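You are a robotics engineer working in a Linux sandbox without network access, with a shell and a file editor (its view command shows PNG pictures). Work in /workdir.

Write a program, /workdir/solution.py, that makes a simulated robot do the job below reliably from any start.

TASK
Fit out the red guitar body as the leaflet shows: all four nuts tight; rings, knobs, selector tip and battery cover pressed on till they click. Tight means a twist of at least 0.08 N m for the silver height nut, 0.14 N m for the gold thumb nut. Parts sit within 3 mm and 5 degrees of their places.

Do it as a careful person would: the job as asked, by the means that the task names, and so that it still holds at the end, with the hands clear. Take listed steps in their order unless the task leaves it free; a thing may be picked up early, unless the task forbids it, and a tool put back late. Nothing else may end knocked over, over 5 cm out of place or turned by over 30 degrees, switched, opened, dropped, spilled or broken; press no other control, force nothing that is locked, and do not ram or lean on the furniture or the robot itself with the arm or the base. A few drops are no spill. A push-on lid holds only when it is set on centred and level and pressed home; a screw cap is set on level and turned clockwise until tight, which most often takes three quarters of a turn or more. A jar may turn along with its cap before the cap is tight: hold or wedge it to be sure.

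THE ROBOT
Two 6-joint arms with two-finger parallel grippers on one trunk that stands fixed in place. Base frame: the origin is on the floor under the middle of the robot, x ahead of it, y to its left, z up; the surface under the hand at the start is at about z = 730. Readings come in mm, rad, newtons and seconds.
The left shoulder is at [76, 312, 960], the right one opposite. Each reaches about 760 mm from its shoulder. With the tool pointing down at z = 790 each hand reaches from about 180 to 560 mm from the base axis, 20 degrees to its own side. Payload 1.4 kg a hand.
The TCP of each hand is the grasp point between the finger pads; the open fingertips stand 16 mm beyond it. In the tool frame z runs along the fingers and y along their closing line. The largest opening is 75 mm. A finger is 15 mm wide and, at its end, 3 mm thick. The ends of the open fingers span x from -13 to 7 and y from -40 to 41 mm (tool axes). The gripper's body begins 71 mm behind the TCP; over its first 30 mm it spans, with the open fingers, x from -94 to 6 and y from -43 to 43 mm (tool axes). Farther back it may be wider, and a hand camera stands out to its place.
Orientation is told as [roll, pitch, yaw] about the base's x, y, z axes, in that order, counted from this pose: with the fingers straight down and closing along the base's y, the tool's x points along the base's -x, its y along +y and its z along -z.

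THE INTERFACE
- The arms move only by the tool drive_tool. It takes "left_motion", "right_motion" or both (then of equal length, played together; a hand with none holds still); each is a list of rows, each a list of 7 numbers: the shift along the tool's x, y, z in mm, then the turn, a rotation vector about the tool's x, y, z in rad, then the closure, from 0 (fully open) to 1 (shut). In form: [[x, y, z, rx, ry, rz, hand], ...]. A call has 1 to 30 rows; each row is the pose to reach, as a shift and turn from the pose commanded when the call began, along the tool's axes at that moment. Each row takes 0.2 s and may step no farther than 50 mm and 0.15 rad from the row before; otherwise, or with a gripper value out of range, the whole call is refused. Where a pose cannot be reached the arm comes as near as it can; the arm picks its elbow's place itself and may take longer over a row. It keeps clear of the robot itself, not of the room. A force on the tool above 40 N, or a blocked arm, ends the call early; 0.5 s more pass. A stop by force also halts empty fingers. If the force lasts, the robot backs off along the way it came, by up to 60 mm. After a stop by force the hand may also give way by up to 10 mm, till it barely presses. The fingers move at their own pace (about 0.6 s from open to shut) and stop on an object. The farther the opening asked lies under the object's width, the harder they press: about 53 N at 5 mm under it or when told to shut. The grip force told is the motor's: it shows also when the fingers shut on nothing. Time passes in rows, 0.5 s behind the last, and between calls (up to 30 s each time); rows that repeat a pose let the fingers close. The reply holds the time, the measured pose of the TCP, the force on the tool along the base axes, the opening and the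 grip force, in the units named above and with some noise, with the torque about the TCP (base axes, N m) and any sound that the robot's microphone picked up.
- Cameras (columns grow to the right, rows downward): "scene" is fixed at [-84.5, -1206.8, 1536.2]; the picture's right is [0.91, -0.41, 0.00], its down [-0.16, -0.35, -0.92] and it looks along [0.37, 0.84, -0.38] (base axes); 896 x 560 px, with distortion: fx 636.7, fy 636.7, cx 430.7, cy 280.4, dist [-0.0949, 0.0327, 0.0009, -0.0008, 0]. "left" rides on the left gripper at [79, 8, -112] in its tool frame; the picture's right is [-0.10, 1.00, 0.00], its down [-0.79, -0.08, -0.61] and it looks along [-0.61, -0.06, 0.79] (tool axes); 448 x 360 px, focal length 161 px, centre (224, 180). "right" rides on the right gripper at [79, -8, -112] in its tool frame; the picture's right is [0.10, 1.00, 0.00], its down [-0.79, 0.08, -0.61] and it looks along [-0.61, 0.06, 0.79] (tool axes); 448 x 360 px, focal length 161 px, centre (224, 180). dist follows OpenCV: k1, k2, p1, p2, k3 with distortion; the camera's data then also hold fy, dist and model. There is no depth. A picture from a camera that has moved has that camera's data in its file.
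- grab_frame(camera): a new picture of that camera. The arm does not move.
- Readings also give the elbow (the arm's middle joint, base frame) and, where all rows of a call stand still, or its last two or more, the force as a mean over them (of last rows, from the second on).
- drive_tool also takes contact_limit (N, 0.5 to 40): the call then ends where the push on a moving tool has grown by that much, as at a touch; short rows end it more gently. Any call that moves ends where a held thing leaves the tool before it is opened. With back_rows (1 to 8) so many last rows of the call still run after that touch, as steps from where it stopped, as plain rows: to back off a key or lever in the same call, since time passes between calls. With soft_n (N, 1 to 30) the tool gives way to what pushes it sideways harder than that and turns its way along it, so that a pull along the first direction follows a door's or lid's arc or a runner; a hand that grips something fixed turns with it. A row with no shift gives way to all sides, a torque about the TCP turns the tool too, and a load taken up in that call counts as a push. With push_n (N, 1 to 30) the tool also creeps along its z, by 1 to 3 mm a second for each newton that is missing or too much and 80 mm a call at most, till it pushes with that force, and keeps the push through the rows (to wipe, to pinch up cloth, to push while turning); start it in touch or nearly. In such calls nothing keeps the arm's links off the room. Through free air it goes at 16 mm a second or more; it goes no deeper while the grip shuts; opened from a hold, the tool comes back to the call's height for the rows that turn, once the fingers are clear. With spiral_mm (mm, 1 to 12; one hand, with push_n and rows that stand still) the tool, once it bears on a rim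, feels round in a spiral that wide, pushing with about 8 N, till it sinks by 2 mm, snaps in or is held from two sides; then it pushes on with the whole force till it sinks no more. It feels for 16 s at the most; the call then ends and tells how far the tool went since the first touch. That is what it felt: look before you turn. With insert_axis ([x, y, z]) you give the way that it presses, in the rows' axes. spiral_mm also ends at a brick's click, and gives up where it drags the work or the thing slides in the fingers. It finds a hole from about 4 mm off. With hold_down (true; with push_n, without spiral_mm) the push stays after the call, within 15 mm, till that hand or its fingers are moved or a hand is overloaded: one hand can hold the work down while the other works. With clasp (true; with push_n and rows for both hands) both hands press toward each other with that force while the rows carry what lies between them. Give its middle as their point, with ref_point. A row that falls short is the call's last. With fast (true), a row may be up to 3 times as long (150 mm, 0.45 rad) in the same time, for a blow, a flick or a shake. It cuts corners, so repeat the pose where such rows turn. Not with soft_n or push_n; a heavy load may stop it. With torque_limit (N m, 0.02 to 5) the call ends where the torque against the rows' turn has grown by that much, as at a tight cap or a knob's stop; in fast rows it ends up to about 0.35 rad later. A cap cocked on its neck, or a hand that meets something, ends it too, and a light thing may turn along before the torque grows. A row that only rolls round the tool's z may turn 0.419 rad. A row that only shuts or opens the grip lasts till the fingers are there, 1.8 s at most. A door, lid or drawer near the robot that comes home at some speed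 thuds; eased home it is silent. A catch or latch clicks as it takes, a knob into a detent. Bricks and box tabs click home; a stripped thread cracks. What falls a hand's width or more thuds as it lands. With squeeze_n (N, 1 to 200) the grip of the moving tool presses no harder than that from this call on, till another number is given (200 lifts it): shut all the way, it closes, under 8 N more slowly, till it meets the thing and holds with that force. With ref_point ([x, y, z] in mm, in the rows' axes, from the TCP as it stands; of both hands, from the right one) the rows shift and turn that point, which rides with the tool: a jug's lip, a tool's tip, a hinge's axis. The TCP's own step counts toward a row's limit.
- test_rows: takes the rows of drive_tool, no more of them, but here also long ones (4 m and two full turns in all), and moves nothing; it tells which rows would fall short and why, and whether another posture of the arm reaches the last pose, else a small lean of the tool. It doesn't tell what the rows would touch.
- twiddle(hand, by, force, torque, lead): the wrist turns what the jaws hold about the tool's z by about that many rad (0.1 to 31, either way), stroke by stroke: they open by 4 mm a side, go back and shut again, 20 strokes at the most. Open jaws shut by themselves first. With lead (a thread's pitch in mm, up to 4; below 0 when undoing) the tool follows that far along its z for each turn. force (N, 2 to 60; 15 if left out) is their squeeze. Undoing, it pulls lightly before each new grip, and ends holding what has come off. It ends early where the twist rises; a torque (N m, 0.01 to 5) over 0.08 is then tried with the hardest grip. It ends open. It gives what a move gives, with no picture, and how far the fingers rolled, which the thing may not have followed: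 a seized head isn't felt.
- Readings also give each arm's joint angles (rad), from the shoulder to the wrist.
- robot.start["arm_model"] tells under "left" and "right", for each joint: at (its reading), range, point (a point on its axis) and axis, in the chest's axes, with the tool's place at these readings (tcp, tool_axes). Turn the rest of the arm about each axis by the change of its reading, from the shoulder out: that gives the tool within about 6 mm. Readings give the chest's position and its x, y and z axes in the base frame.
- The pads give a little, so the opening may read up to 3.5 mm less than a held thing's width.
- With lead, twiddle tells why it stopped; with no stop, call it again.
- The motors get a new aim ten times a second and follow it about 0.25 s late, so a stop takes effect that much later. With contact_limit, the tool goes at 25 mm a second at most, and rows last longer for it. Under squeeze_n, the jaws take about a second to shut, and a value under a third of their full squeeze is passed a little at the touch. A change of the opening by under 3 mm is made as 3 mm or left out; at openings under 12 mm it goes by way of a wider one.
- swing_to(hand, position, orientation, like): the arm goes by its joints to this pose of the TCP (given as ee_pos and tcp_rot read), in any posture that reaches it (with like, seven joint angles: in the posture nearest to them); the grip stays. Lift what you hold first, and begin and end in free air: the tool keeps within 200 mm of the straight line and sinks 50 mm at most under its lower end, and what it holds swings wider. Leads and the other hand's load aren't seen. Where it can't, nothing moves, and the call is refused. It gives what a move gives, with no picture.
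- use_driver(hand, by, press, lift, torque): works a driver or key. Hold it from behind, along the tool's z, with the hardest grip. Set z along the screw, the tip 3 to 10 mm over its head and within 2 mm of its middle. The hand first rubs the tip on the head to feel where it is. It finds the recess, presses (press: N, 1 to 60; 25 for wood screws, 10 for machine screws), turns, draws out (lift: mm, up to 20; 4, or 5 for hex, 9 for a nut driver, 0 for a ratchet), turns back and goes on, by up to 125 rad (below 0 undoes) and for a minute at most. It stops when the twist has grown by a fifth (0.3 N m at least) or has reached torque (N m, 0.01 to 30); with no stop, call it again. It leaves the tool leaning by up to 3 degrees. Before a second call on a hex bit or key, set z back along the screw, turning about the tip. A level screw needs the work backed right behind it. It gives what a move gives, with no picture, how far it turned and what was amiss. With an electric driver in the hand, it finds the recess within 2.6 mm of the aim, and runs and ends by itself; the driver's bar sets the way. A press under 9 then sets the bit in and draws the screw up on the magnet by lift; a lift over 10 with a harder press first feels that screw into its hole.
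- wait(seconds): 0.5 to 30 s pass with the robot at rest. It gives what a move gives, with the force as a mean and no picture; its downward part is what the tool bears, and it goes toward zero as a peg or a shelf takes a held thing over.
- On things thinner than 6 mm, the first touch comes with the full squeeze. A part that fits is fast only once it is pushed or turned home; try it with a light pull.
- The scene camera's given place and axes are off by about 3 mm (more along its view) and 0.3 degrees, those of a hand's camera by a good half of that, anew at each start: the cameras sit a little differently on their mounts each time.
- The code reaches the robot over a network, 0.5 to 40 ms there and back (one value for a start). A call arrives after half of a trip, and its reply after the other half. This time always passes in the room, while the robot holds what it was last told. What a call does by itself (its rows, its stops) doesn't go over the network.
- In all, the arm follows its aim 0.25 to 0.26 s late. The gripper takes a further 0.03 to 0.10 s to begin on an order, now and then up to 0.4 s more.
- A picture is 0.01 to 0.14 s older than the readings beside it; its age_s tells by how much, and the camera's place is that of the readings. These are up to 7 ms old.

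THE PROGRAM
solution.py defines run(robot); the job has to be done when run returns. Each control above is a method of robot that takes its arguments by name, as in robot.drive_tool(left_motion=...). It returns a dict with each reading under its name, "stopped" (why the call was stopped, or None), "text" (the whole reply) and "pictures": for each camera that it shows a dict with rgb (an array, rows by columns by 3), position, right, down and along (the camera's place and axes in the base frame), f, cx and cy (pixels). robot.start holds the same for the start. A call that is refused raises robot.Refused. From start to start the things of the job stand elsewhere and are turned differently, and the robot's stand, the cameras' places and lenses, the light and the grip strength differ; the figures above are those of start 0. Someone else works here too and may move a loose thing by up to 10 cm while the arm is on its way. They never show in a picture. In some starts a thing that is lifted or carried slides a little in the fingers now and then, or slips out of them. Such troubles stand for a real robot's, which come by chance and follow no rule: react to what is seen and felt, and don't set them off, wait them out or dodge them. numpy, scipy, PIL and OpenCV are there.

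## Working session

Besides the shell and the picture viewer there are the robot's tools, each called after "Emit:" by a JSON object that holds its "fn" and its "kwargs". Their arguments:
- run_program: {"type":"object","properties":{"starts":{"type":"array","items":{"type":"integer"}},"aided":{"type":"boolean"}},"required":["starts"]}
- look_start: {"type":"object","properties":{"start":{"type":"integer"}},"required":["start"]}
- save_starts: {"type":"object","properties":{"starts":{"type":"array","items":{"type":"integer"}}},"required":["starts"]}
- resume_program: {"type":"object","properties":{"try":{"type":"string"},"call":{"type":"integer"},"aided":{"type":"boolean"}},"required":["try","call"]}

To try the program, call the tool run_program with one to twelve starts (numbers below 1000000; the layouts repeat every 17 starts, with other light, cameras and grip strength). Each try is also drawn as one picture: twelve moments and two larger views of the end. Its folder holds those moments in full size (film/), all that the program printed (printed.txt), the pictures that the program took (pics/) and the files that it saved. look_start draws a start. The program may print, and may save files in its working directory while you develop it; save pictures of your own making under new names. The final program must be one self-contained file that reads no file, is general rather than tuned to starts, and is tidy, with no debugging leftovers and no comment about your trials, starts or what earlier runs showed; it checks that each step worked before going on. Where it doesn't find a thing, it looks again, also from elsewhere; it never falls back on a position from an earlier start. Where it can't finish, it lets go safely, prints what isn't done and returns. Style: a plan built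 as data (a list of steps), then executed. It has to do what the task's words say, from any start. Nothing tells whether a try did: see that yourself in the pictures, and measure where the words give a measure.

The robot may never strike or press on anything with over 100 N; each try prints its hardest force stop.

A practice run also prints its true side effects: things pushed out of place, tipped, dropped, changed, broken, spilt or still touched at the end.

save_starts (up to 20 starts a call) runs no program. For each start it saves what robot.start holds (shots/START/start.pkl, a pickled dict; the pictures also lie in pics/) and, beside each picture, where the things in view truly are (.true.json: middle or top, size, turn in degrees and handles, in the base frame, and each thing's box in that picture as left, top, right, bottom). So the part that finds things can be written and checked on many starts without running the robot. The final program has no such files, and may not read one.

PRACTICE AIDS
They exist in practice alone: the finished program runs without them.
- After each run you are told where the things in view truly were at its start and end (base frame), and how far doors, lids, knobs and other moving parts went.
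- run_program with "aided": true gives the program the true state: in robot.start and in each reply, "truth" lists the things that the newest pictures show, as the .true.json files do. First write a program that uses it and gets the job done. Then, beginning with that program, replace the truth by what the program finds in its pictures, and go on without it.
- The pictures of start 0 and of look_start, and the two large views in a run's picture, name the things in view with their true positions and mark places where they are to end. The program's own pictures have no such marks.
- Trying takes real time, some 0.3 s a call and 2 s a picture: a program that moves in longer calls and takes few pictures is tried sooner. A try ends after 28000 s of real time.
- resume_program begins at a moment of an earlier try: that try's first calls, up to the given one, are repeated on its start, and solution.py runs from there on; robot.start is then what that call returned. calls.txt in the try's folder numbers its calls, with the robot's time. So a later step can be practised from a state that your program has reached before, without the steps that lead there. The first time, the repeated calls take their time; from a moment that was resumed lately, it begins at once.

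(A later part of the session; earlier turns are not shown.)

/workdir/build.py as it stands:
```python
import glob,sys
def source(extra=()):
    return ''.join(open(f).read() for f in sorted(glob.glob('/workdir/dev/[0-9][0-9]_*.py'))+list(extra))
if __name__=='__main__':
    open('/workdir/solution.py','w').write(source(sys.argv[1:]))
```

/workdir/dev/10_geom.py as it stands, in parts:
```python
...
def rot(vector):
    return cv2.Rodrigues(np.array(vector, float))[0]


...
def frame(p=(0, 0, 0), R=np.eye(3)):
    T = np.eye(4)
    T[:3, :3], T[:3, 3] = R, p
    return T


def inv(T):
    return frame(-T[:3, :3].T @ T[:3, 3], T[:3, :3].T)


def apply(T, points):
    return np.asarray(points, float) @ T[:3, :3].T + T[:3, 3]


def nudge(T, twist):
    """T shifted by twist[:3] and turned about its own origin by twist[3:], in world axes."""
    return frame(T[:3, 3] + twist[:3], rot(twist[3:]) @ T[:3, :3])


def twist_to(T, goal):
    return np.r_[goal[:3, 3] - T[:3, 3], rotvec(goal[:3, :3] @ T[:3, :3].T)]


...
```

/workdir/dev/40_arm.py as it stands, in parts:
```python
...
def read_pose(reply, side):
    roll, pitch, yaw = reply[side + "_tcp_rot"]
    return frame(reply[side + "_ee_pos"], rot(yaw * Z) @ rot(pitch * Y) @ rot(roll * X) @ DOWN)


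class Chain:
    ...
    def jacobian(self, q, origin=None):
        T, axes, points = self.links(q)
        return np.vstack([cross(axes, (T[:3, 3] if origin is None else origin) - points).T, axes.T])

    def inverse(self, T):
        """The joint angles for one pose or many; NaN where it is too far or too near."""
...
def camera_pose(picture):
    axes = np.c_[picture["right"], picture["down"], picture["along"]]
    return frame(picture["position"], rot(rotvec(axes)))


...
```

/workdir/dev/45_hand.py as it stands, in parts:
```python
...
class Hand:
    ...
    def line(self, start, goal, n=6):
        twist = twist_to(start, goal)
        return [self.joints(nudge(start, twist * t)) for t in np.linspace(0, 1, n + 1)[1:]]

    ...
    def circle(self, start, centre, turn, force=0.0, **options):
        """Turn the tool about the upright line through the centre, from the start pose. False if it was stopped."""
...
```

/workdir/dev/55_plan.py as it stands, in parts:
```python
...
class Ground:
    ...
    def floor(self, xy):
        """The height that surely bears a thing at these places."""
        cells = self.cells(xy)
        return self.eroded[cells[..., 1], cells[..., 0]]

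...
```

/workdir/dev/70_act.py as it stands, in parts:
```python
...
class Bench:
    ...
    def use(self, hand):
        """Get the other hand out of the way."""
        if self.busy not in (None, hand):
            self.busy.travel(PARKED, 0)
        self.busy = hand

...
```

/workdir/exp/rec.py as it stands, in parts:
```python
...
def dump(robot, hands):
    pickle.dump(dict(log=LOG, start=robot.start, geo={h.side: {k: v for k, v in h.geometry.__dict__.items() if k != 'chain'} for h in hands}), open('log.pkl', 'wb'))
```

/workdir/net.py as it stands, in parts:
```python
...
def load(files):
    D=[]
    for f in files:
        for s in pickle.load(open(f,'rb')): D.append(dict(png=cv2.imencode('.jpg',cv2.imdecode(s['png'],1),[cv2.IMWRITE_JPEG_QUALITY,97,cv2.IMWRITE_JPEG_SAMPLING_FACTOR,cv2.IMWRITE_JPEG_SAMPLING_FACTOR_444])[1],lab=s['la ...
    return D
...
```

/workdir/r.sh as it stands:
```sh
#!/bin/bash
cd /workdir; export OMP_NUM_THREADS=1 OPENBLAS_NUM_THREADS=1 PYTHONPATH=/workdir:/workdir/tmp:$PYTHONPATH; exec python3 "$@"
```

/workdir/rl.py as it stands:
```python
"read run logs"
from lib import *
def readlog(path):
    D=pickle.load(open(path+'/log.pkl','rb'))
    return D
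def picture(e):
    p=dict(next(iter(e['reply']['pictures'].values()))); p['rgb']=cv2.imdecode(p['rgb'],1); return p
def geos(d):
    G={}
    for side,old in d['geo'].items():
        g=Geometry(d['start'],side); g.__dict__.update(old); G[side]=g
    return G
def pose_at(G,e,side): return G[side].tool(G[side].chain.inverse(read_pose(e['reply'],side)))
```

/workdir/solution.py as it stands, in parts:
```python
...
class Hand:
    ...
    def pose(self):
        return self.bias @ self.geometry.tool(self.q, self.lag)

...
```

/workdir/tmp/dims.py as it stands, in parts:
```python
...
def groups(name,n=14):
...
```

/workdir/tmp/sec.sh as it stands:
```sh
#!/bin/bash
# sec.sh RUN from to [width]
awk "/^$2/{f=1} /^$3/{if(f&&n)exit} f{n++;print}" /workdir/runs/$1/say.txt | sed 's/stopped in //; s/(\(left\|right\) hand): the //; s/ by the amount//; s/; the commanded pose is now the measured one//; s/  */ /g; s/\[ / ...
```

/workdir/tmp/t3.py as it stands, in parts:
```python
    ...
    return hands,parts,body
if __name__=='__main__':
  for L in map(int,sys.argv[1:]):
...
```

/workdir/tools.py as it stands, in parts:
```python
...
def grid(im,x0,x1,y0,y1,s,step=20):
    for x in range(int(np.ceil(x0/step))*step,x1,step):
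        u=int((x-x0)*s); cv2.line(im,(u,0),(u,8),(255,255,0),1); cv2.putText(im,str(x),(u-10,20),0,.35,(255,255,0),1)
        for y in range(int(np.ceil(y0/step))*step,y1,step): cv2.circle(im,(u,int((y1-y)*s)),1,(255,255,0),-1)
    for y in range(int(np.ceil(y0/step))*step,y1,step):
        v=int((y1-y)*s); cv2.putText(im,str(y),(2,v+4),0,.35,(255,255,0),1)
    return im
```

View /workdir/tmp/a.png

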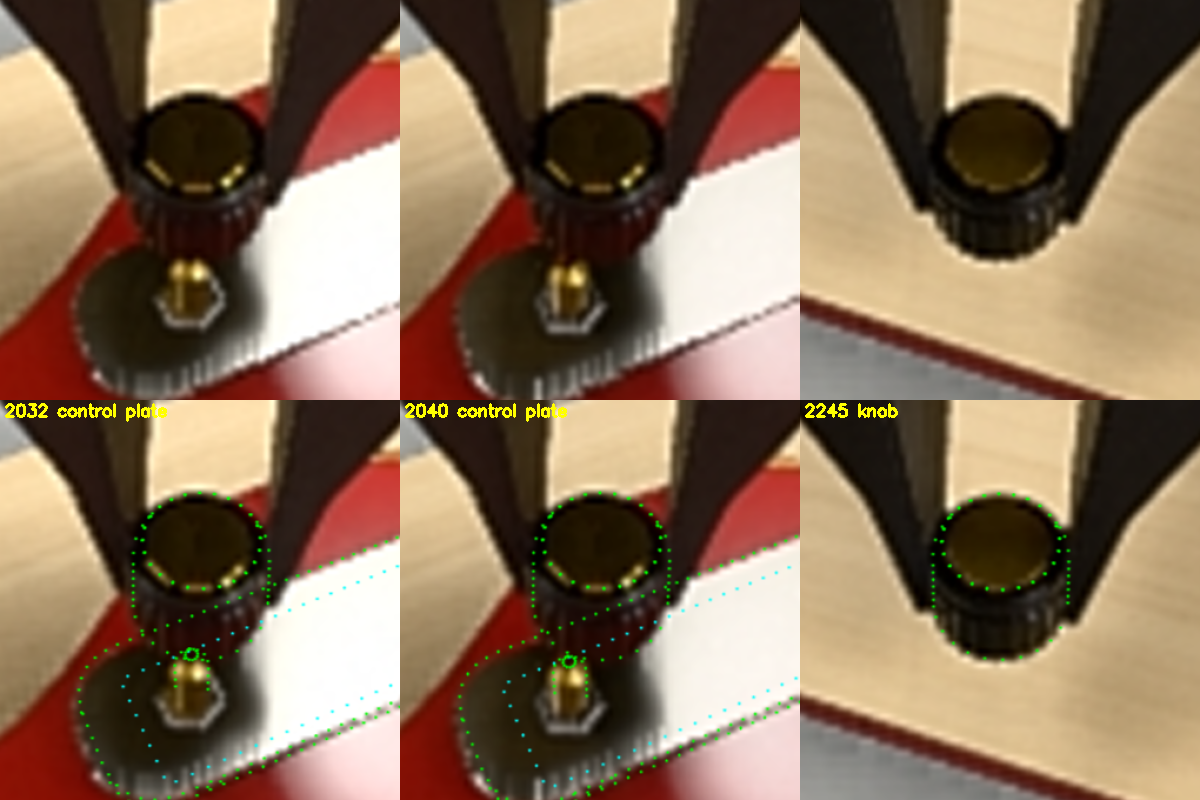

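```bash
cd /workdir && cat > tmp/w1.py <<'E'
from rl import *
d=readlog('runs/'+sys.argv[1]); a,b=int(sys.argv[2]),int(sys.argv[3]); name=sys.argv[4]; n=0
np.set_printoptions(suppress=True,precision=1,linewidth=200)
for e in d['log']:
    if e['call']!='note': n=e['n']
    if not a<=n<=b: continue
    if e.get('tag')=='say' and 'dab' in e['text']: print('      ',e['text'][:100])
    if e.get('tag') in('load','fit'): print('      ',e['tag'],e['pose'][:3,3],'yaw %.1f'%np.degrees(np.arctan2(e['pose'][1,0],e['pose'][0,0])),'cam',e['view'][:3,3])
    if e.get('tag')=='marks': print('       marks %.2f %d'%(e['score'],e['amount']),e['pose'][:3,3],'yaw %.1f'%np.degrees(np.arctan2(e['pose'][1,0],e['pose'][0,0])))
    if e['call'] in('drive_tool','grab_frame','swing_to'):
        r=e['reply']; s=sys.argv[5]; t=[t for t in r.get('truth') or [] if name in t['name']]
        tcp=np.array(r.get(s+'_ee_pos',[0,0,0])); t=min(t,key=lambda t:np.linalg.norm(np.array(t['centre'])-tcp))['centre'] if t and tcp.any() else None
        print(n,e['call'][:5],len(e['args'].get(s+'_motion',[])),t,tcp,r.get(s+'_joint angles',[0])[0], next(iter(r['pictures'].values())).get('age_s') if r.get('pictures') else '')
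E
./r.sh tmp/w1.py 023_start71 2026 2049 knob right
```

```text
2026 grab_ 0 None [0 0 0] 0 0.036
       marks 0.89 31 [-0.1 -0.2  0.4] yaw 0.1
       load [203.7 -16.8   6.5] yaw 85.0 cam [280.5 -16.1 128.2]
2027 drive 16 [433.0, 60.0, 845.0] [426.8  69.9 857.9] 0.853 
2028 swing 0 [433.0, 60.0, 844.0] [426.7  70.  858.4] 0.853 
2029 grab_ 0 None [0 0 0] 0 0.055
       marks 0.63 472 [-4.  -0.6  0.6] yaw -1.4
       load [-62.2 -85.7  64.8] yaw 151.2 cam [-29. -16. 186.]
       fit [-92.2 -83.    2.6] yaw -0.7 cam [-29. -16. 186.]
2030 drive 12 [432.0, 63.0, 809.0] [425.5  73.9 824.4] 0.857 
2031 drive 10 [433.0, 65.0, 817.0] [426.1  75.5 831.8] 0.857 
2032 grab_ 0 None [0 0 0] 0 0.024
       marks 0.64 459 [-4.  -0.3  1.5] yaw -1.4
       load [-66.9 -86.3  37.5] yaw 149.5 cam [-32.4 -14.1 156.7]
       fit [-91.6 -82.9   2.7] yaw -0.9 cam [-32.4 -14.1 156.7]
2033 drive 10 [435.0, 69.0, 817.0] [428.6  78.7 832.1] 0.855 
2034 drive 10 [433.0, 67.0, 814.0] [426.7  78.  828.6] 0.857 
2035 drive 10 [433.0, 67.0, 815.0] [427.2  77.5 829.5] 0.855 
2036 drive 4 [433.0, 67.0, 810.0] [426.2  77.  823.9] 0.857 
2037 drive 12 [432.0, 66.0, 806.0] [425.3  76.2 819.1] 0.857 
2038 drive 12 [433.0, 66.0, 806.0] [426.2  76.5 818.9] 0.857 
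         dab 0 aim [0. 0.] top 12.0 landed [-1.  -0.8 13.2] now [-0.1 -0.3  8.2]
2039 drive 6 [435.0, 68.0, 820.0] [428.4  78.1 834.8] 0.855 
2040 grab_ 0 None [0 0 0] 0 0.033
       marks 0.63 464 [-3.8 -0.5  1. ] yaw -1.5
       load [-69.9 -84.4  40.4] yaw 149.4 cam [-35.2 -12.1 159.4]
       fit [-91.5 -82.8   2.8] yaw -0.7 cam [-35.2 -12.1 159.4]
2041 drive 10 [432.0, 67.0, 809.0] [426.6  76.6 823.8] 0.855 
2042 drive 10 [433.0, 66.0, 813.0] [427.1  75.4 828. ] 0.852 
2043 drive 10 [434.0, 67.0, 815.0] [428.4  77.  830.3] 0.852 
2044 drive 10 [434.0, 66.0, 811.0] [428.1  76.2 825.9] 0.852 
2045 drive 4 [435.0, 67.0, 811.0] [428.3  77.3 824.9] 0.853 
2046 drive 12 [433.0, 66.0, 806.0] [426.8  75.8 819.4] 0.852 
2047 drive 12 [433.0, 66.0, 806.0] [426.6  76.6 819. ] 0.855 
         dab 1 aim [0.2 0.2] top 12.0 landed [-1.6  1.4 14.3] now [-0.9 -0.4  8.6]
2048 drive 6 [434.0, 67.0, 821.0] [427.8  77.4 835.8] 0.855 
2049 grab_ 0 None [0 0 0] 0 0.055
       marks 0.64 469 [-4.  -0.5  1.2] yaw -1.4
       load [-68.6 -84.7  41.3] yaw 149.8 cam [-34.9 -11.3 159.9]
       fit [-91.6 -83.    2.6] yaw -1.0 cam [-34.9 -11.3 159.9]
```

```bash
cd /workdir && cat tmp/lib.py | head -20; cat > tmp/w2.py <<'E'
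"joint play: held part's truth against readings, within one insertion"
from rl import *
NAME={'height nut':'height nut','thumb nut':'thumb nut','knob':'knob','selector tip':'selector tip','battery cover':'cover','tailpiece':'tailpiece','bridge':'bridge'}
rows=[]
for run in sys.argv[1:]:
    d=readlog('runs/'+run); G=geos(d); cmd={s:read_pose(d['start'],s) for s in G}; name=None; on=False; grp=0
    print(run,{s:(G[s].errors[6:11]*[1e3,1e3,1e3,1e3,1]).round(2) for s in G})
    for e in d['log']:
        if e.get('tag')=='say':
            t=e['text']
            if not t.startswith(' '): name=NAME.get(t.split(' t ')[0]); on=False
            if 'fitting at' in t: on=True; grp+=1; skip=2
            if any(k in t for k in('sink','TROUBLE','press')): on=False
        if e['call']=='swing_to': s=e['args']['hand']; cmd[s]=read_pose({s+'_ee_pos':e['args']['position'],s+'_tcp_rot':e['args']['orientation']},s)
        if e['call']=='drive_tool':
            s='left' if 'left_motion' in e['args'] else 'right'; R=e['args'][s+'_motion']; r=e['reply']
            cmd[s]=cmd[s]@frame(R[-1][:3],rot(np.array(R[-1][3:6])))
            if on and name:
                skip-=1
                if skip>0: continue
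                T=read_pose(r,s); c=G[s].chain; q=c.inverse(T); lag=c.inverse(cmd[s])-q
                ts=[t for t in r.get('truth') or [] if name in t['name']]
                if not ts: continue
                p=min((np.array(t['centre']) for t in ts),key=lambda p:np.linalg.norm(p-T[:3,3]))
                J=c.jacobian(q); tau=J.T@np.r_[np.array(r[s+'_ft_force'])/1e3,r[s+'_wrist_torque']]
                rows.append(dict(run=run,grp=grp,s=s,n=e['n'],loc=apply(inv(T),p),diff=p-T[:3,3],J=c.jacobian(q,p)[:3],lag=lag,tau=tau,q=q,rows=len(R),T=T))
pickle.dump(rows,open('tmp/w2.pkl','wb')); print(len(rows))
E
./r.sh tmp/w2.py 023_start64 023_start71 023_start75 && cat > tmp/w3.py <<'E'
from rl import *
import matplotlib; matplotlib.use('Agg'); import matplotlib.pyplot as plt
rows=pickle.load(open('tmp/w2.pkl','rb')); groups={}
for r in rows: groups.setdefault((r['run'],r['grp']),[]).append(r)
fig,ax=plt.subplots(2,3,figsize=(15,9))
for k,g in groups.items():
    if len(g)<25: continue
    loc=np.array([r['loc'] for r in g]); m=np.median(loc,0)
    res=np.array([r['T'][:3,:3]@(r['loc']-m) for r in g]); t=np.array([r['J'][:,0] for r in g]); e=(res*t).sum(1)/(t*t).sum(1)*1e3
    lag=np.array([r['lag'] for r in g])*1e3; tau=np.array([r['tau'] for r in g]); i=['023_start64','023_start71','023_start75'].index(k[0])
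    ax[0,i].plot(lag[:,0],e,'.',label=g[0]['s']+str(g[0]['n'])); ax[1,i].plot(lag[:,0],tau[:,0],'.'); ax[0,i].legend(); ax[0,i].grid(True)
plt.tight_layout(); plt.savefig('tmp/a.png',dpi=70)
E
./r.sh tmp/w3.py
```

```text
023_start64 {'left': array([ 1.49, -1.61, 16.74, 26.53, -0.54]), 'right': array([ 1.72, -1.46,  6.59, 24.26, -0.47])}
023_start71 {'left': array([ 1.43, -3.  ,  8.4 , 14.16, -0.35]), 'right': array([ 2.76, -4.12,  8.11, 18.35, -0.4 ])}
023_start75 {'left': array([ 1.57,  1.97, -0.16,  7.22, -0.51]), 'right': array([ 0.13, -0.32,  3.97, 29.15, -0.36])}
894cat: tmp/lib.py: No such file or directory
Traceback (most recent call last):
  File "/workdir/tmp/w3.py", line 2, in <module>
    import matplotlib; matplotlib.use('Agg'); import matplotlib.pyplot as plt
    ^^^^^^^^^^^^^^^^^
ModuleNotFoundError: No module named 'matplotlib'
```

```bash
cd /workdir && cat lib.py | head; cat > tmp/plot.py <<'E'
import numpy as np,cv2
COL=[(200,60,0),(0,0,220),(0,150,0),(160,0,160),(0,140,220),(120,120,0),(0,0,0),(130,130,130)]
def panel(series,title='',size=(420,300),xlim=None,ylim=None,line=False):
    W,H=size; im=np.full((H,W,3),255,np.uint8)
    if not series: return im
    X=np.concatenate([np.asarray(s[0],float) for s in series]); Y=np.concatenate([np.asarray(s[1],float) for s in series])
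    x0,x1=xlim or (np.nanmin(X),np.nanmax(X)); y0,y1=ylim or (np.nanmin(Y),np.nanmax(Y))
    px=lambda x:int(35+(x-x0)/(x1-x0+1e-9)*(W-45)); py=lambda y:int(H-20-(y-y0)/(y1-y0+1e-9)*(H-40))
    for lo,hi,horiz in((x0,x1,0),(y0,y1,1)):
        st=10**np.floor(np.log10((hi-lo+1e-9)/3)); st*=next(k for k in(1,2,5,10) if (hi-lo)/(st*k)<9)
        for v in np.arange(np.ceil(lo/st),np.floor(hi/st)+1)*st:
            c=(150,150,150) if abs(v)<1e-9 else (230,230,230)
            if horiz: cv2.line(im,(35,py(v)),(W-10,py(v)),c); cv2.putText(im,'%g'%round(v,4),(0,py(v)+4),0,.35,(0,0,0))
            else: cv2.line(im,(px(v),20),(px(v),H-20),c); cv2.putText(im,'%g'%round(v,4),(px(v)-8,H-6),0,.35,(0,0,0))
    for i,(x,y) in enumerate(series):
        P=[(px(a),py(b)) for a,b in zip(x,y) if np.isfinite(a+b)]
        for p in P: cv2.circle(im,p,2,COL[i%8],-1)
        if line: cv2.polylines(im,[np.array(P,np.int32)],False,COL[i%8])
    cv2.putText(im,title,(40,14),0,.45,(0,0,0)); return im
def sheet(ps,n,path='/workdir/tmp/a.png'):
    ps=ps+[np.full_like(ps[0],255)]*(-len(ps)%n); cv2.imwrite(path,np.vstack([np.hstack(ps[i:i+n]) for i in range(0,len(ps),n)]))
E
cat > tmp/w3.py <<'E'
from rl import *
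from plot import *
rows=pickle.load(open('tmp/w2.pkl','rb')); groups={}
for r in rows: groups.setdefault((r['run'],r['grp']),[]).append(r)
A=[[],[],[]];B=[[],[],[]];C=[[],[],[]]
for k,g in groups.items():
    if len(g)<25: continue
    loc=np.array([r['loc'] for r in g]); m=np.median(loc,0)
    res=np.array([r['T'][:3,:3]@(r['loc']-m) for r in g]); t=np.array([r['J'][:,0] for r in g]); e=(res*t).sum(1)/(t*t).sum(1)*1e3
    lag=np.array([r['lag'] for r in g])*1e3; tau=np.array([r['tau'] for r in g]); i=['023_start64','023_start71','023_start75'].index(k[0])
    A[i].append((lag[:,0],e)); B[i].append((lag[:,0],tau[:,0])); C[i].append((lag[:,1],res[:,2])); print(k,g[0]['s'],g[0]['n'],len(g))
sheet([panel(a,'lag1 vs play',ylim=(-8,8),xlim=(-15,15)) for a in A]+[panel(b,'lag1 vs tau1',xlim=(-15,15)) for b in B]+[panel(b,'lag2 vs dz',ylim=(-4,4)) for b in C],3)
E
./r.sh tmp/w3.py
```

```text
import build,pickle,inspect,time,glob,sys
exec(compile(build.source(),'<lib>','exec'))
from tools import montage
from scipy.spatial import cKDTree
np.set_printoptions(suppress=True,precision=2,linewidth=200)
def campose(pic): return frame(pic['position'],rot(rotvec(np.c_[pic['right'],pic['down'],pic['along']])))
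def defaults(f): return {k:v.default for k,v in inspect.signature(f).parameters.items() if isinstance(v.default,float)}
def aspieces(p): return [(p,np.eye(4))] if isinstance(p,Shape) else p
def refine(make,params,groups,its=4,sd=2.,reach=2,verbose=True,fixed=()):
    "groups: dicts views,pose,cov,prior,screens,arg"
('023_start64', 15) right 1698 149
('023_start71', 1) left 106 28
('023_start71', 15) right 2030 169
('023_start75', 1) left 107 55
('023_start75', 2) left 203 44
('023_start75', 4) left 1758 35
('023_start75', 12) right 4659 41
('023_start75', 13) right 4738 25
('023_start75', 14) left 4827 101
```

View /workdir/tmp/a.png

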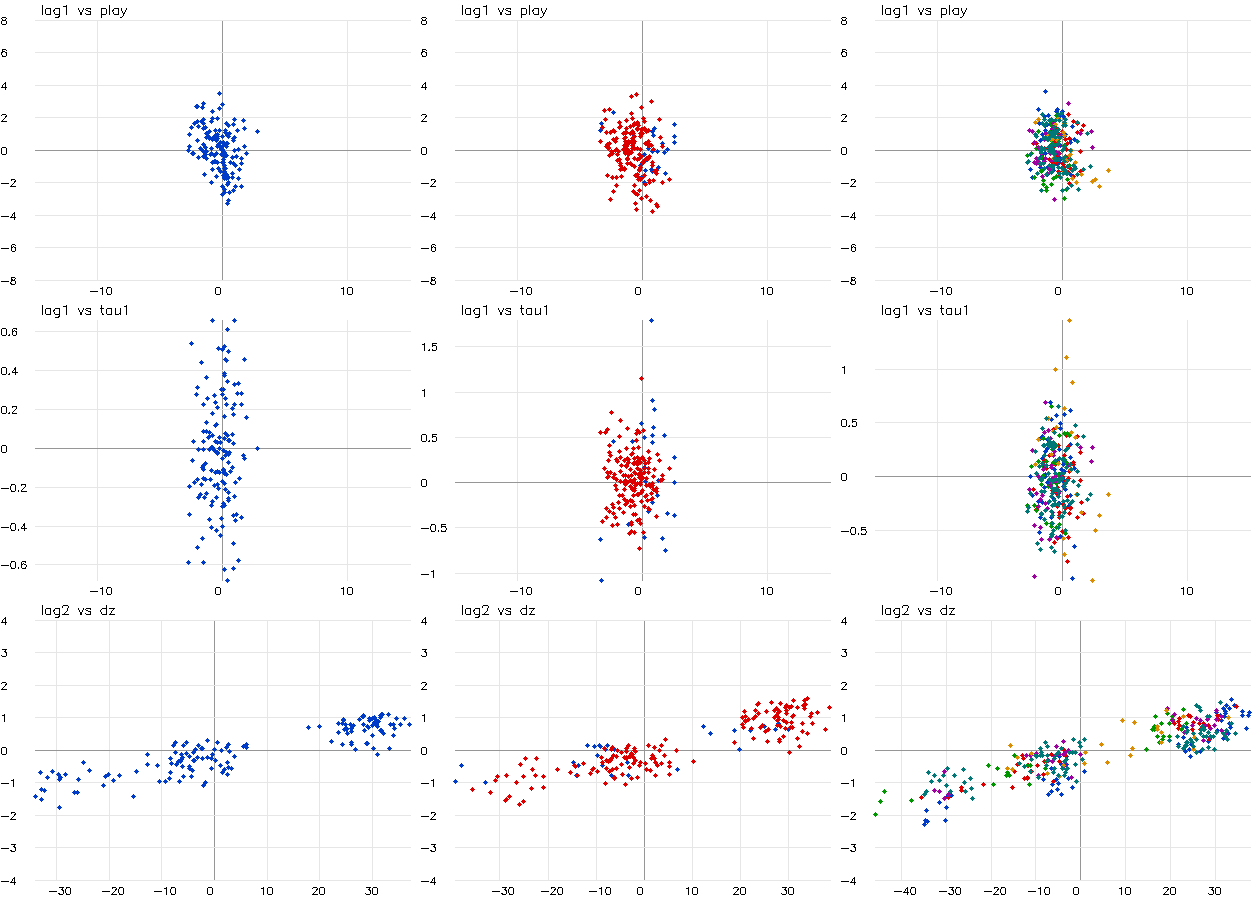

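```bash
cd /workdir && ls runs/023_start71 | head; sed -n 1,75p dev/10_geom.py
```

```text
calls.txt
film
film.png
log.pkl
pics
printed.txt
say.txt
solution.py
import base64
import contextlib
import functools
import io
import itertools
import re
import zlib
from dataclasses import dataclass, field
from types import SimpleNamespace

import cv2
import numpy as np
from scipy.spatial import ConvexHull
from scipy.spatial.transform import Rotation

# ---------------------------------------------------------------- geometry

X, Y, Z = np.eye(3)
DOWN = np.diag([-1.0, 1.0, -1.0])  # tool axes with the fingers straight down


def unit(v):
    return v / (np.linalg.norm(v, axis=-1, keepdims=True) + 1e-12)


def cross(a, b):
    i, j = [1, 2, 0], [2, 0, 1]
    return a[..., i] * b[..., j] - a[..., j] * b[..., i]


def rot(vector):
    return cv2.Rodrigues(np.array(vector, float))[0]


def rotvec(R):
    return cv2.Rodrigues(np.ascontiguousarray(R, float))[0].ravel()


def frame(p=(0, 0, 0), R=np.eye(3)):
    T = np.eye(4)
    T[:3, :3], T[:3, 3] = R, p
    return T


def inv(T):
    return frame(-T[:3, :3].T @ T[:3, 3], T[:3, :3].T)


def apply(T, points):
    return np.asarray(points, float) @ T[:3, :3].T + T[:3, 3]


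def nudge(T, twist):
    """T shifted by twist[:3] and turned about its own origin by twist[3:], in world axes."""
    return frame(T[:3, 3] + twist[:3], rot(twist[3:]) @ T[:3, :3])


def twist_to(T, goal):
    return np.r_[goal[:3, 3] - T[:3, 3], rotvec(goal[:3, :3] @ T[:3, :3].T)]


def apart(a, b, lever=50.0):
    """How far two poses differ, with turns counted at this lever."""
    return np.linalg.norm(twist_to(a, b) * np.repeat([1, lever], 3))


def levelled(T, height):
    """T without its tilt, at this height."""
    return frame([*T[:2, 3], height], rot(np.arctan2(T[1, 0], T[0, 0]) * Z))


def carry(origin, other):
    """The matrix that turns a twist about one origin into the same motion about another."""
    M = np.eye(6)
    M[:3, 3:] = cross(np.eye(3), other - origin).T
```

```bash
cd /workdir && cat > tmp/replay.py <<'E'
"replay(run, stop_call, hook): run that try's own solution.py on its logged replies"
import pickle,cv2,numpy as np,os,sys
class Stop(BaseException): pass
class Fake:
    class Refused(Exception): pass
    def __init__(s,d,stop): s.start=d['start']; s.calls=[e for e in d['log'] if e['call']!='note']; s.i=0; s.stop=stop; s.warn=0
    def __getattr__(s,name):
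        def call(**kw):
            if s.i>=s.stop: raise Stop
            e=s.calls[s.i]; s.i+=1
            assert e['call']==name,(e['n'],e['call'],name)
            for k,v in kw.items():
                if k.endswith('motion') and (np.shape(v)!=np.shape(e['args'][k]) or np.abs(np.subtract(v,e['args'][k])).max()>0.2) and s.warn<3: s.warn+=1; print('differs',e['n'])
            r=dict(e['reply'])
            if r.get('pictures'): r['pictures']={c:{**p,'rgb':cv2.imdecode(p['rgb'],1)} for c,p in r['pictures'].items()}
            return r
        return call
def replay(run,stop,hook=None,source=None):
    d=pickle.load(open(f'/workdir/runs/{run}/log.pkl','rb')); g={'__name__':'sol'}; import types; m=types.ModuleType('sol'); sys.modules['sol']=m; g=m.__dict__
    exec(compile(source or open(f'/workdir/runs/{run}/solution.py').read(),'sol','exec'),g)
    g['say']=lambda t:None; g['note']=lambda **k:None
    os.makedirs('/tmp/rp',exist_ok=True); os.chdir('/tmp/rp'); fake=Fake(d,stop); g['FAKE']=fake
    if hook: hook(g)
    try: g['run'](fake)
    except Stop: pass
    os.chdir('/workdir'); return g
E
cat > tmp/w4.py <<'E'
from replay import *
def hook(g):
    old=g['Bench'].dab
    def dab(self,hand,tool,offset,top,stirs):
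        r=old(self,hand,tool,offset,top,stirs)
        if g['FAKE'].i>2030:
            base=[p for p in self.parts if p.kind is g['PLATE']][0]
            np.set_printoptions(precision=3)
            print('tool',tool,'\nhold',hand.hold,'\npose',hand.pose,'\nbase',base.pose,base.seat,'\nload',hand.pose@hand.hold,'lag',hand.lag,'\nbias',hand.bias,r)
        return r
    g['Bench'].dab=dab
replay('023_start71',2040,hook)
E
time ./r.sh tmp/w4.py
```

```text
FAILED thumb nut
tool [[  0.513   0.858  -0.024 -65.174]
 [  0.858  -0.514  -0.025 -85.897]
 [ -0.034  -0.008  -0.999  27.103]
 [  0.      0.      0.      1.   ]] 
hold [[ 0.001 -0.999 -0.034  3.145]
 [-1.    -0.    -0.008 -0.129]
 [ 0.008  0.034 -0.999 11.381]
 [ 0.     0.     0.     1.   ]] 
pose [[  0.511   0.86   -0.009 -65.264]
 [  0.859  -0.511  -0.036 -86.238]
 [ -0.036   0.011  -0.999  35.344]
 [  0.      0.      0.      1.   ]] 
base [[  1.     -0.005   0.    -92.303]
 [  0.005   1.      0.    -83.462]
 [  0.      0.      1.      2.   ]
 [  0.      0.      0.      1.   ]] [[  1.    0.    0.  -94. ]
 [  0.    1.    0.  -83.1]
 [  0.    0.    1.    2. ]
 [  0.    0.    0.    1. ]] 
load [[ -0.859  -0.511  -0.016 -63.866]
 [  0.511  -0.86    0.011 -83.883]
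 [ -0.019   0.002   1.     23.857]
 [  0.      0.      0.      1.   ]] lag -0.00025807630698782 
bias [[ 1.    -0.025  0.002  3.946]
 [ 0.025  1.     0.005  0.449]
 [-0.002 -0.005  1.    -1.439]
 [ 0.     0.     0.     1.   ]] (array([-0.992, -0.813, 13.16 ]), array([-0.09 , -0.341,  8.241]))
real	5m3.783s
user	4m48.051s
sys	0m9.631s
```

```bash
cd /workdir && cat > tmp/w5.py <<'E'
from rl import *
for run in sys.argv[1:]:
    d=readlog('runs/'+run); M={s:inv(read_pose(d['start'],s))@camera_pose(d['start']['pictures'][s]) for s in('left','right')}; last=None; out={'left':[],'right':[]}
    for e in d['log']:
        if e['call'] in('drive_tool','swing_to'): last=e['reply']
        if e['call']=='grab_frame' and last:
            s,p=next(iter(e['reply']['pictures'].items())); T=camera_pose(p)@inv(M[s]); A=read_pose(last,s); t=twist_to(A,T)
            out[s].append(np.r_[e['n'],A[:3,:3].T@t[:3],A[:3,:3].T@t[3:]*1e3])
            if 2025<e['n']<2060 and run.endswith('71'): print(out[s][-1],t[:3], sorted(e['reply'].keys())[:6])
    for s,o in out.items(): o=np.array(o); print(run,s,np.median(o[:,1:],0),np.percentile(abs(o[:,1:]),90,axis=0))
E
./r.sh tmp/w5.py 023_start71 023_start64
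```

```text
[2026.     -2.32    0.42   -0.56    0.29   -1.07   -0.34] [-0.24  2.32  0.66] ['pictures', 'stopped', 'taken', 'text', 'truth']
[2029.     -2.97   -1.74   -0.67    2.33   -2.99    0.84] [-1.72  2.91  0.94] ['pictures', 'stopped', 'taken', 'text', 'truth']
[2032.     -3.02   -1.84   -0.5     1.71   -2.43   -0.01] [-1.6   3.1   0.79] ['pictures', 'stopped', 'taken', 'text', 'truth']
[2040.     -2.91   -1.68   -0.25    0.84   -1.26    0.11] [-1.59  2.92  0.54] ['pictures', 'stopped', 'taken', 'text', 'truth']
[2049.     -2.81   -1.52   -0.33    3.03   -3.17   -0.18] [-1.6   2.72  0.6 ] ['pictures', 'stopped', 'taken', 'text', 'truth']
[2058.     -3.05   -1.51   -0.22    2.11   -2.78    1.28] [-1.78  2.85  0.54] ['pictures', 'stopped', 'taken', 'text', 'truth']
023_start71 left [ 0.28  0.02 -0.28  0.69  0.73 -1.23] [0.76 0.71 0.61 3.84 1.88 4.19]
023_start71 right [-1.1  -0.15 -0.49  0.39 -0.87  0.23] [2.98 1.78 0.96 2.14 2.75 1.25]
023_start64 left [ 0.4   0.28 -0.07  1.22  1.03  0.06] [0.91 0.8  0.29 2.45 1.94 1.77]
023_start64 right [-1.6   0.1   0.17  0.47 -0.57 -0.95] [2.43 1.46 0.49 1.31 1.3  1.75]
```

```bash
cd /workdir && cat > tmp/w6.py <<'E'
from rl import *
from scipy.optimize import least_squares
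for run in sys.argv[1:]:
    d=readlog('runs/'+run); last=None; P={'left':[],'right':[]}
    for e in d['log']:
        if e['call'] in('drive_tool','swing_to'): last=e
        if e['call']=='grab_frame' and last:
            s,p=next(iter(e['reply']['pictures'].items())); P[s].append((read_pose(last['reply'],s),camera_pose(p),last['call'],len(last['args'].get(s+'_motion',[]))))
    for s in P:
        M0=inv(read_pose(d['start'],s))@camera_pose(d['start']['pictures'][s])
        def res(x):
            M=nudge(M0,x[:6]); return np.array([twist_to(nudge(A@M,x[6:]),C)*[1,1,1,200,200,200] for A,C,_,_ in P[s]])
        r=least_squares(lambda x:res(x).ravel(),np.zeros(12),loss='soft_l1',f_scale=.1); e=res(r.x)
        print(run,s,len(e),'mount',nudge(M0,r.x[:6])[:3,3],'base shift',r.x[6:9],'turn',r.x[9:]*1e3,'| med',np.median(abs(e),0),'p95',np.percentile(abs(e),95,axis=0))
        for k in('swing_to','drive_tool'): m=[p[2]==k for p in P[s]]; print('    ',k,sum(m),np.percentile(np.linalg.norm(e[m,:3],axis=1),[50,90,99]),np.percentile(np.linalg.norm(e[m,3:],axis=1)*5,[50,90,99]))
        print('     fitted mount',d['geo'][s]['mount'][:3,3],'seat',d['geo'][s]['errors'][11:14])
E
./r.sh tmp/w6.py 023_start71 023_start64 023_start75
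```

```text
023_start71 left 214 mount [  78.93    7.76 -112.58] base shift [ 0.01 -0.87 -0.26] turn [0.88 1.67 1.31] | med [0.14 0.14 0.13 0.1  0.11 0.19] p95 [0.37 0.44 0.36 0.27 0.34 1.06]
     swing_to 89 [0.28 0.4  0.53] [1.11 1.82 2.2 ]
     drive_tool 125 [0.32 0.56 0.67] [2.32 5.38 6.28]
     fitted mount [  77.26    9.49 -110.23] seat [-0.04 -0.47 -0.08]
023_start71 right 116 mount [  78.95   -7.77 -112.39] base shift [-1.26  1.1  -0.35] turn [ 1.26  1.28 -0.25] | med [0.13 0.12 0.12 0.1  0.09 0.09] p95 [0.35 0.33 0.33 0.25 0.25 0.25]
     swing_to 60 [0.27 0.43 0.55] [1.09 1.61 2.05]
     drive_tool 56 [0.28 0.39 0.53] [1.05 1.61 1.87]
     fitted mount [  79.13   -7.5  -110.23] seat [0.82 1.3  0.47]
023_start64 left 173 mount [  78.98    7.7  -112.55] base shift [ 0.05 -0.7  -0.24] turn [-0.13 -0.56  0.54] | med [0.13 0.12 0.12 0.09 0.09 0.11] p95 [0.39 0.33 0.33 0.23 0.26 0.51]
     swing_to 91 [0.26 0.43 0.54] [1.04 1.45 1.78]
     drive_tool 82 [0.28 0.48 0.71] [1.25 2.81 4.35]
     fitted mount [  78.66    6.7  -110.76] seat [-0.23 -0.25 -0.11]
023_start64 right 109 mount [  78.97   -7.72 -112.33] base shift [-1.03  0.97 -0.22] turn [-0.17 -0.44  0.8 ] | med [0.1  0.11 0.11 0.09 0.09 0.1 ] p95 [0.31 0.32 0.34 0.22 0.21 0.24]
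     swing_to 67 [0.24 0.4  0.6 ] [1.02 1.51 1.99]
     drive_tool 42 [0.29 0.39 0.55] [1.05 1.64 1.7 ]
     fitted mount [  77.31   -8.25 -109.49] seat [ 0.81  0.45 -0.11]
023_start75 left 579 mount [  78.97    7.74 -112.43] base shift [-0.02  0.63 -0.11] turn [ 0.61 -1.15  1.06] | med [0.12 0.13 0.1  0.09 0.09 0.12] p95 [0.34 0.36 0.32 0.23 0.24 0.43]
     swing_to 386 [0.26 0.42 0.53] [1.04 1.55 2.28]
     drive_tool 193 [0.26 0.44 0.56] [1.22 2.7  3.47]
     fitted mount [  79.98    7.84 -112.13] seat [ 0.22 -0.04  0.93]
023_start75 right 107 mount [  78.94   -7.72 -112.29] base shift [ 0.98 -0.84 -0.19] turn [ 0.59 -1.33  0.59] | med [0.12 0.13 0.13 0.1  0.07 0.1 ] p95 [0.32 0.31 0.33 0.21 0.22 0.23]
     swing_to 76 [0.3  0.41 0.58] [1.06 1.39 1.74]
     drive_tool 31 [0.27 0.38 0.46] [0.83 1.5  1.74]
     fitted mount [  75.84   -8.85 -110.59] seat [-1.17 -0.24  0.4 ]
```

```bash
cd /workdir && cat > tmp/w7.py <<'E'
from rl import *
from plot import *
rows=pickle.load(open('tmp/w2.pkl','rb')); groups={}
for r in rows: groups.setdefault((r['run'],r['grp']),[]).append(r)
A=[];b=[];tags=[];S=[]
for k,g in groups.items():
    if len(g)<8: continue
    for r0,r1 in zip(g,g[1:]):
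        y=r1['T'][:3,:3]@(r1['loc']-r0['loc'])
        if np.linalg.norm(y)>5: continue
        A.append(r1['J']*(r1['lag']-r0['lag'])); b.append(y); tags.append(r1)
        t=r1['J'][:,0]; S.append((r1['rows'],(r1['q'][0]-r0['q'][0])*1e3,(r1['lag'][0]-r0['lag'][0])*1e3,y@t/(t@t)*1e3,(r1['q'][4]-r0['q'][4])*1e3,(r1['lag'][4]-r0['lag'][4])*1e3))
A=np.array(A);b=np.array(b); M=A.reshape(-1,6)[:,:5]; x=np.linalg.lstsq(M,b.ravel(),rcond=None)[0]; e=b.ravel()-M@x
print(len(b),x*1e3,np.sqrt(np.diag(np.linalg.inv(M.T@M)))*e.std()*1e3,b.std(0),e.reshape(-1,3).std(0))
S=np.array(S); K=[4,6,10,12]
sheet([panel([(S[S[:,0]==k,i],S[S[:,0]==k,3]) for k in K],t,ylim=(-7,7)) for i,t in((1,'dq1'),(2,'dlag1'),(4,'dq5'),(5,'dlag5'))],2)
print(np.linalg.lstsq(S[:,[1,2,4,5]],S[:,3],rcond=None)[0],S[:,3].std(),(S[:,3]-S[:,[1,2,4,5]]@np.linalg.lstsq(S[:,[1,2,4,5]],S[:,3],rcond=None)[0]).std())
E
./r.sh tmp/w7.py
```

```text
840 [169.12 -59.22 -43.34 -82.63 -83.31] [30.35  1.46  4.31  8.41 24.53] [0.62 0.61 1.  ] [0.54 0.62 0.45]
[-0.32  0.08  0.12  0.03] 1.3341153829920904 1.1821044665133007
```

View /workdir/tmp/a.png

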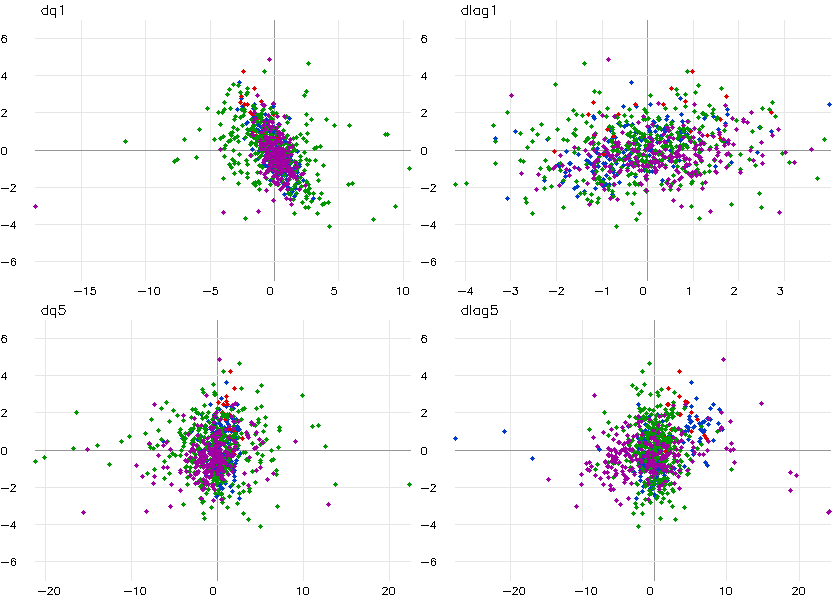

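```bash
cd /workdir && grep -h -o "heard:.\{0,25\}" runs/0{18,21,23}_*/say.txt | sed 's/|.*//' | sort | uniq -c; sed -n 1,52p exp/m4.py | cut -c1-170 | grep -n -i "gold\|thumb\|tail" | head; for r in 018_start43 018_start46 018_start48 018_start49 018_start50; do echo $r; grep -n -i "gold\|thumb\|tailp" runs/$r/say.txt | head -4 | cut -c1-120; done
```

```text
     18 heard: snap
     12 heard: snap 
      1 heard: thud, thud
24:        A = [(TAILPIECE, (TAIL_X, 0, 8), 23.5, 6, 0), (HEIGHT_NUT, (BRIDGE_X, -BRIDGE_Y, 10), 15, 2, (5, 10, 15)), (HEIGHT_NUT, (BRIDGE_X, BRIDGE_Y, 10), 15, 2, (10, 20, 
25:             (BRIDGE, (BRIDGE_X, 0, 15), 11, 6, 0), (THUMB_NUT, (TAIL_X, -TAIL_Y, 24), 7, 2, (5, 10, 15)), (THUMB_NUT, (TAIL_X, TAIL_Y, 24), 7, 2, (10, 20, 30, 40, 60, 60
018_start43
2:tailpiece t 82 call 49
64:thumb nut t 1175 call 628
65:  TROUBLE no way was found to take the thumb nut
66:thumb nut t 1179 call 630
018_start46
2:tailpiece t 83 call 49
63:thumb nut t 1030 call 576
87:thumb nut t 1441 call 806
018_start48
018_start49
018_start50
```

```bash
cd /workdir && for r in 023_start64 023_start75; do echo $r; tmp/sec.sh $r "thumb nut" "silver" 170 | grep "turned\|inspect\|strokes\|TROUBLE" | awk '/turned/{if($2<5.7||$2>7.6)next; printf "%s/%s ", $2, $(NF-2); next} /inspect/{if(!i++)print "start", $(NF-2); next} /strokes/{if(s++>6)next}{print substr($0,1,60)} /strokes/{i=0}' | head -24; done; grep "yaw" runs/021_start*/say.txt | grep -i "turned" | awk '{print $1,$3,$(NF-2)}' | tail -3
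```

```text
023_start64
 TROUBLE the hand was stopped | row 6 held thing left the to
start -97.0
 strokes left tilt 0 turn 180
5.94/-81.0 6.44/-126.0 6.44/-126.0 6.68/-126.0 6.69/-129.0 start -129.0
 strokes left tilt 0 turn 180
6.03/80.0 6.48/28.0 6.98/3.0 7.00/2.0 7.03/1.0 start 1.0
023_start75
start -138.0
 strokes left tilt 45 turn 105
5.71/-19.0 6.00/-123.0 6.29/-166.0 6.55/-178.0 6.70/-178.0 6.99/-179.0 7.22/-180.0 7.39/-180.0  TROUBLE the thumb nut did not come tight | left hand out of
start 127.0
 strokes left tilt 30 turn 75
 TROUBLE the thumb nut did not come tight | row 11 held thin
start 114.0
 strokes left tilt 45 turn 75
 TROUBLE the thumb nut did not come tight | 
start 113.0
 strokes left tilt 60 turn 105
start 111.0
 strokes left tilt 15 turn 180
5.95/-38.0 6.01/-59.0 6.15/-60.0 6.26/-76.0 6.26/-76.0 start -76.0
runs/021_start63/say.txt: 7.00 146.0
runs/021_start63/say.txt: 7.50 100.0
runs/021_start63/say.txt: 8.00 73.0
```

```bash
cd /workdir && sed -n 63,110p runs/018_start46/say.txt | cut -c1-170 | awk 'NR%2==1 || NR>16' | head -36; grep -B2 -A3 "thud" runs/0{18,21,23}_*/say.txt | cut -c1-160
```

```text
thumb nut t 1030 call 576
  hover score 0.73
  left cost 1.7 tilt 0.01 final True miss [-0.1  2.   0.8] width 18.5 of 21
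  peck 1 aim [-0.2  0.8] landed [-0.1  0.   4.8] now [-0.4  1.2  1.1]
  let go at 25.6, true [-129.  -43.   28.] yaw -83.0 tilt 0
  s1 sq 5 tilt 0.00 turn 180: e6 -33 Tz 0.07 d59 z27; e6 -38 Tz 0.07 d60 z27; e6 -36 Tz 0.12 d60 z27
  s3 sq 5 tilt 0.00 turn 180: e6 -35 Tz 0.06 d59 z26; e6 -36 Tz 0.09 d60 z26; e6 -38 Tz 0.08 d60 z26
  s5 sq 5 tilt 0.00 turn 180: e6 -33 Tz 0.09 d59 z25; e6 -32 Tz 0.07 d60 z25; e6 -38 Tz 0.07 d60 z25
  s7 sq 5 tilt 0.00 turn 180: e6 -35 Tz 0.08 d59 z24; e6 -30 Tz 0.09 d61 z24; e6 -39 Tz 0.08 d59 z24
  s8 sq 5 tilt 0.00 turn 180: e6 -37 Tz 0.09 d59 z24; e6 -38 Tz 0.10 d60 z24; e6 -41 Tz 0.09 d60 z23
  s9 sq 5 tilt 0.00 turn 180: e6 -27 Tz 0.11 d59 z23; e6 -37 Tz 0.09 d60 z23; e6 -42 Tz 0.12 d60 z23
  s10 sq 5 tilt 0.00 turn 180: e6 -26 Tz 0.10 d59 z23; e6 -40 Tz 0.10 d60 z23; e6 -40 Tz 0.05 d60 z22
  s11 sq 5 tilt 0.00 turn 180: e6 -38 Tz 0.08 d59 z22; e6 -41 Tz 0.09 d60 z22; e6 -31 Tz 0.11 d59 z22
  s12 sq 5 tilt 0.00 turn 180: e6 -18 Tz 0.13 d13 z22; e6 -19 Tz 0.07 d1 z22; e6 -33 Tz 0.08 d0 z22
  s13 sq 10 tilt 0.00 turn 180: e6 -38 Tz 0.07 d8 z22; e6 -1 Tz 0.01 d0 z22stopped (left hand): the held thing left the tool; the commanded pose is now the measured one; 
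  s14 sq 15 tilt 0.00 turn 180: e6 -18 Tz 0.05 d12 z22; e6 16 Tz -0.07 d0 z22; e6 -31 Tz 0.07 d0 z22
thumb nut t 1441 call 806
  hover score 0.68
  hover score 0.63
  hover score 0.69
  hover score 0.76
  left cost 1.7 tilt 0.01 final True miss [ 0.5 -0.1 -1.1] width 18.5 of 21
  peck 0 aim [0. 0.] landed [ 0.1 -2.   3.7] now [-0.1 -1.3  0.3]
  down: miss [-0.6  1.   2.9] [-0.1  0.1  0.2] F [2.7, -0.9, 0.8] lift 0.0
  let go at 25.8, true [-130.   39.   28.] yaw 127.0 tilt 0
  s0 sq 10 tilt 0.13 turn 180: e6 -32 Tz 0.09 d57 z28; e6 -28 Tz 0.08 d60 z28; e6 -38 Tz 0.09 d58 z27
  s1 sq 10 tilt 0.13 turn 180: e6 -33 Tz 0.08 d48 z27; e6 -36 Tz 0.10 d60 z27; e6 -34 Tz 0.08 d60 z27
  s2 sq 10 tilt 0.13 turn 180: e6 -37 Tz 0.04 d58 z27; e6 -36 Tz 0.10 d60 z27; e6 -36 Tz 0.08 d59 z26
  s3 sq 10 tilt 0.13 turn 180: e6 -30 Tz 0.09 d59 z26; e6 -39 Tz 0.11 d60 z26; e6 -40 Tz 0.11 d60 z26
  s4 sq 10 tilt 0.13 turn 180: e6 -35 Tz 0.06 d59 z26; e6 -39 Tz 0.10 d60 z26; e6 -39 Tz 0.09 d60 z25
  s5 sq 10 tilt 0.13 turn 180: e6 -36 Tz 0.12 d59 z25; e6 -35 Tz 0.08 d60 z25; e6 -38 Tz 0.09 d60 z25
  s6 sq 10 tilt 0.13 turn 180: e6 -26 Tz 0.10 d59 z25; e6 -21 Tz 0.11 d60 z25; e6 -40 Tz 0.08 d59 z24
  s7 sq 10 tilt 0.13 turn 180: e6 -32 Tz 0.10 d59 z24; e6 -30 Tz 0.10 d60 z24; e6 -40 Tz 0.09 d60 z24
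  s8 sq 10 tilt 0.13 turn 180: e6 -5 Tz 0.05 d8 z24; e6 -26 Tz 0.08 d0 z24; e6 -27 Tz 0.04 d0 z24
  s9 sq 20 tilt 0.13 turn 180: e6 -33 Tz 0.06 d57 z24; e6 -36 Tz 0.11 d59 z24; e6 -39 Tz 0.07 d58 z23
  s10 sq 20 tilt 0.13 turn 180: e6 -30 Tz 0.07 d48 z23; e6 -36 Tz 0.06 d59 z23; e6 -43 Tz 0.13 d60 z23
runs/021_start51/say.txt-    load 0.50 value 0.32 gain 0.22 moved 1.8 err [-5.4 -1.3 -0.8] trueT 0
runs/021_start51/say.txt-  put at [  -6. -228.  -48.] tilt 2 slant 0 lift 0.0 miss [4.2 1.4 0.1]
runs/021_start51/say.txt:    heard: thud, thud
runs/021_start51/say.txt-  searching for the battery
runs/021_start51/say.txt-  searching for the battery
runs/021_start51/say.txt-  searching for the battery
```

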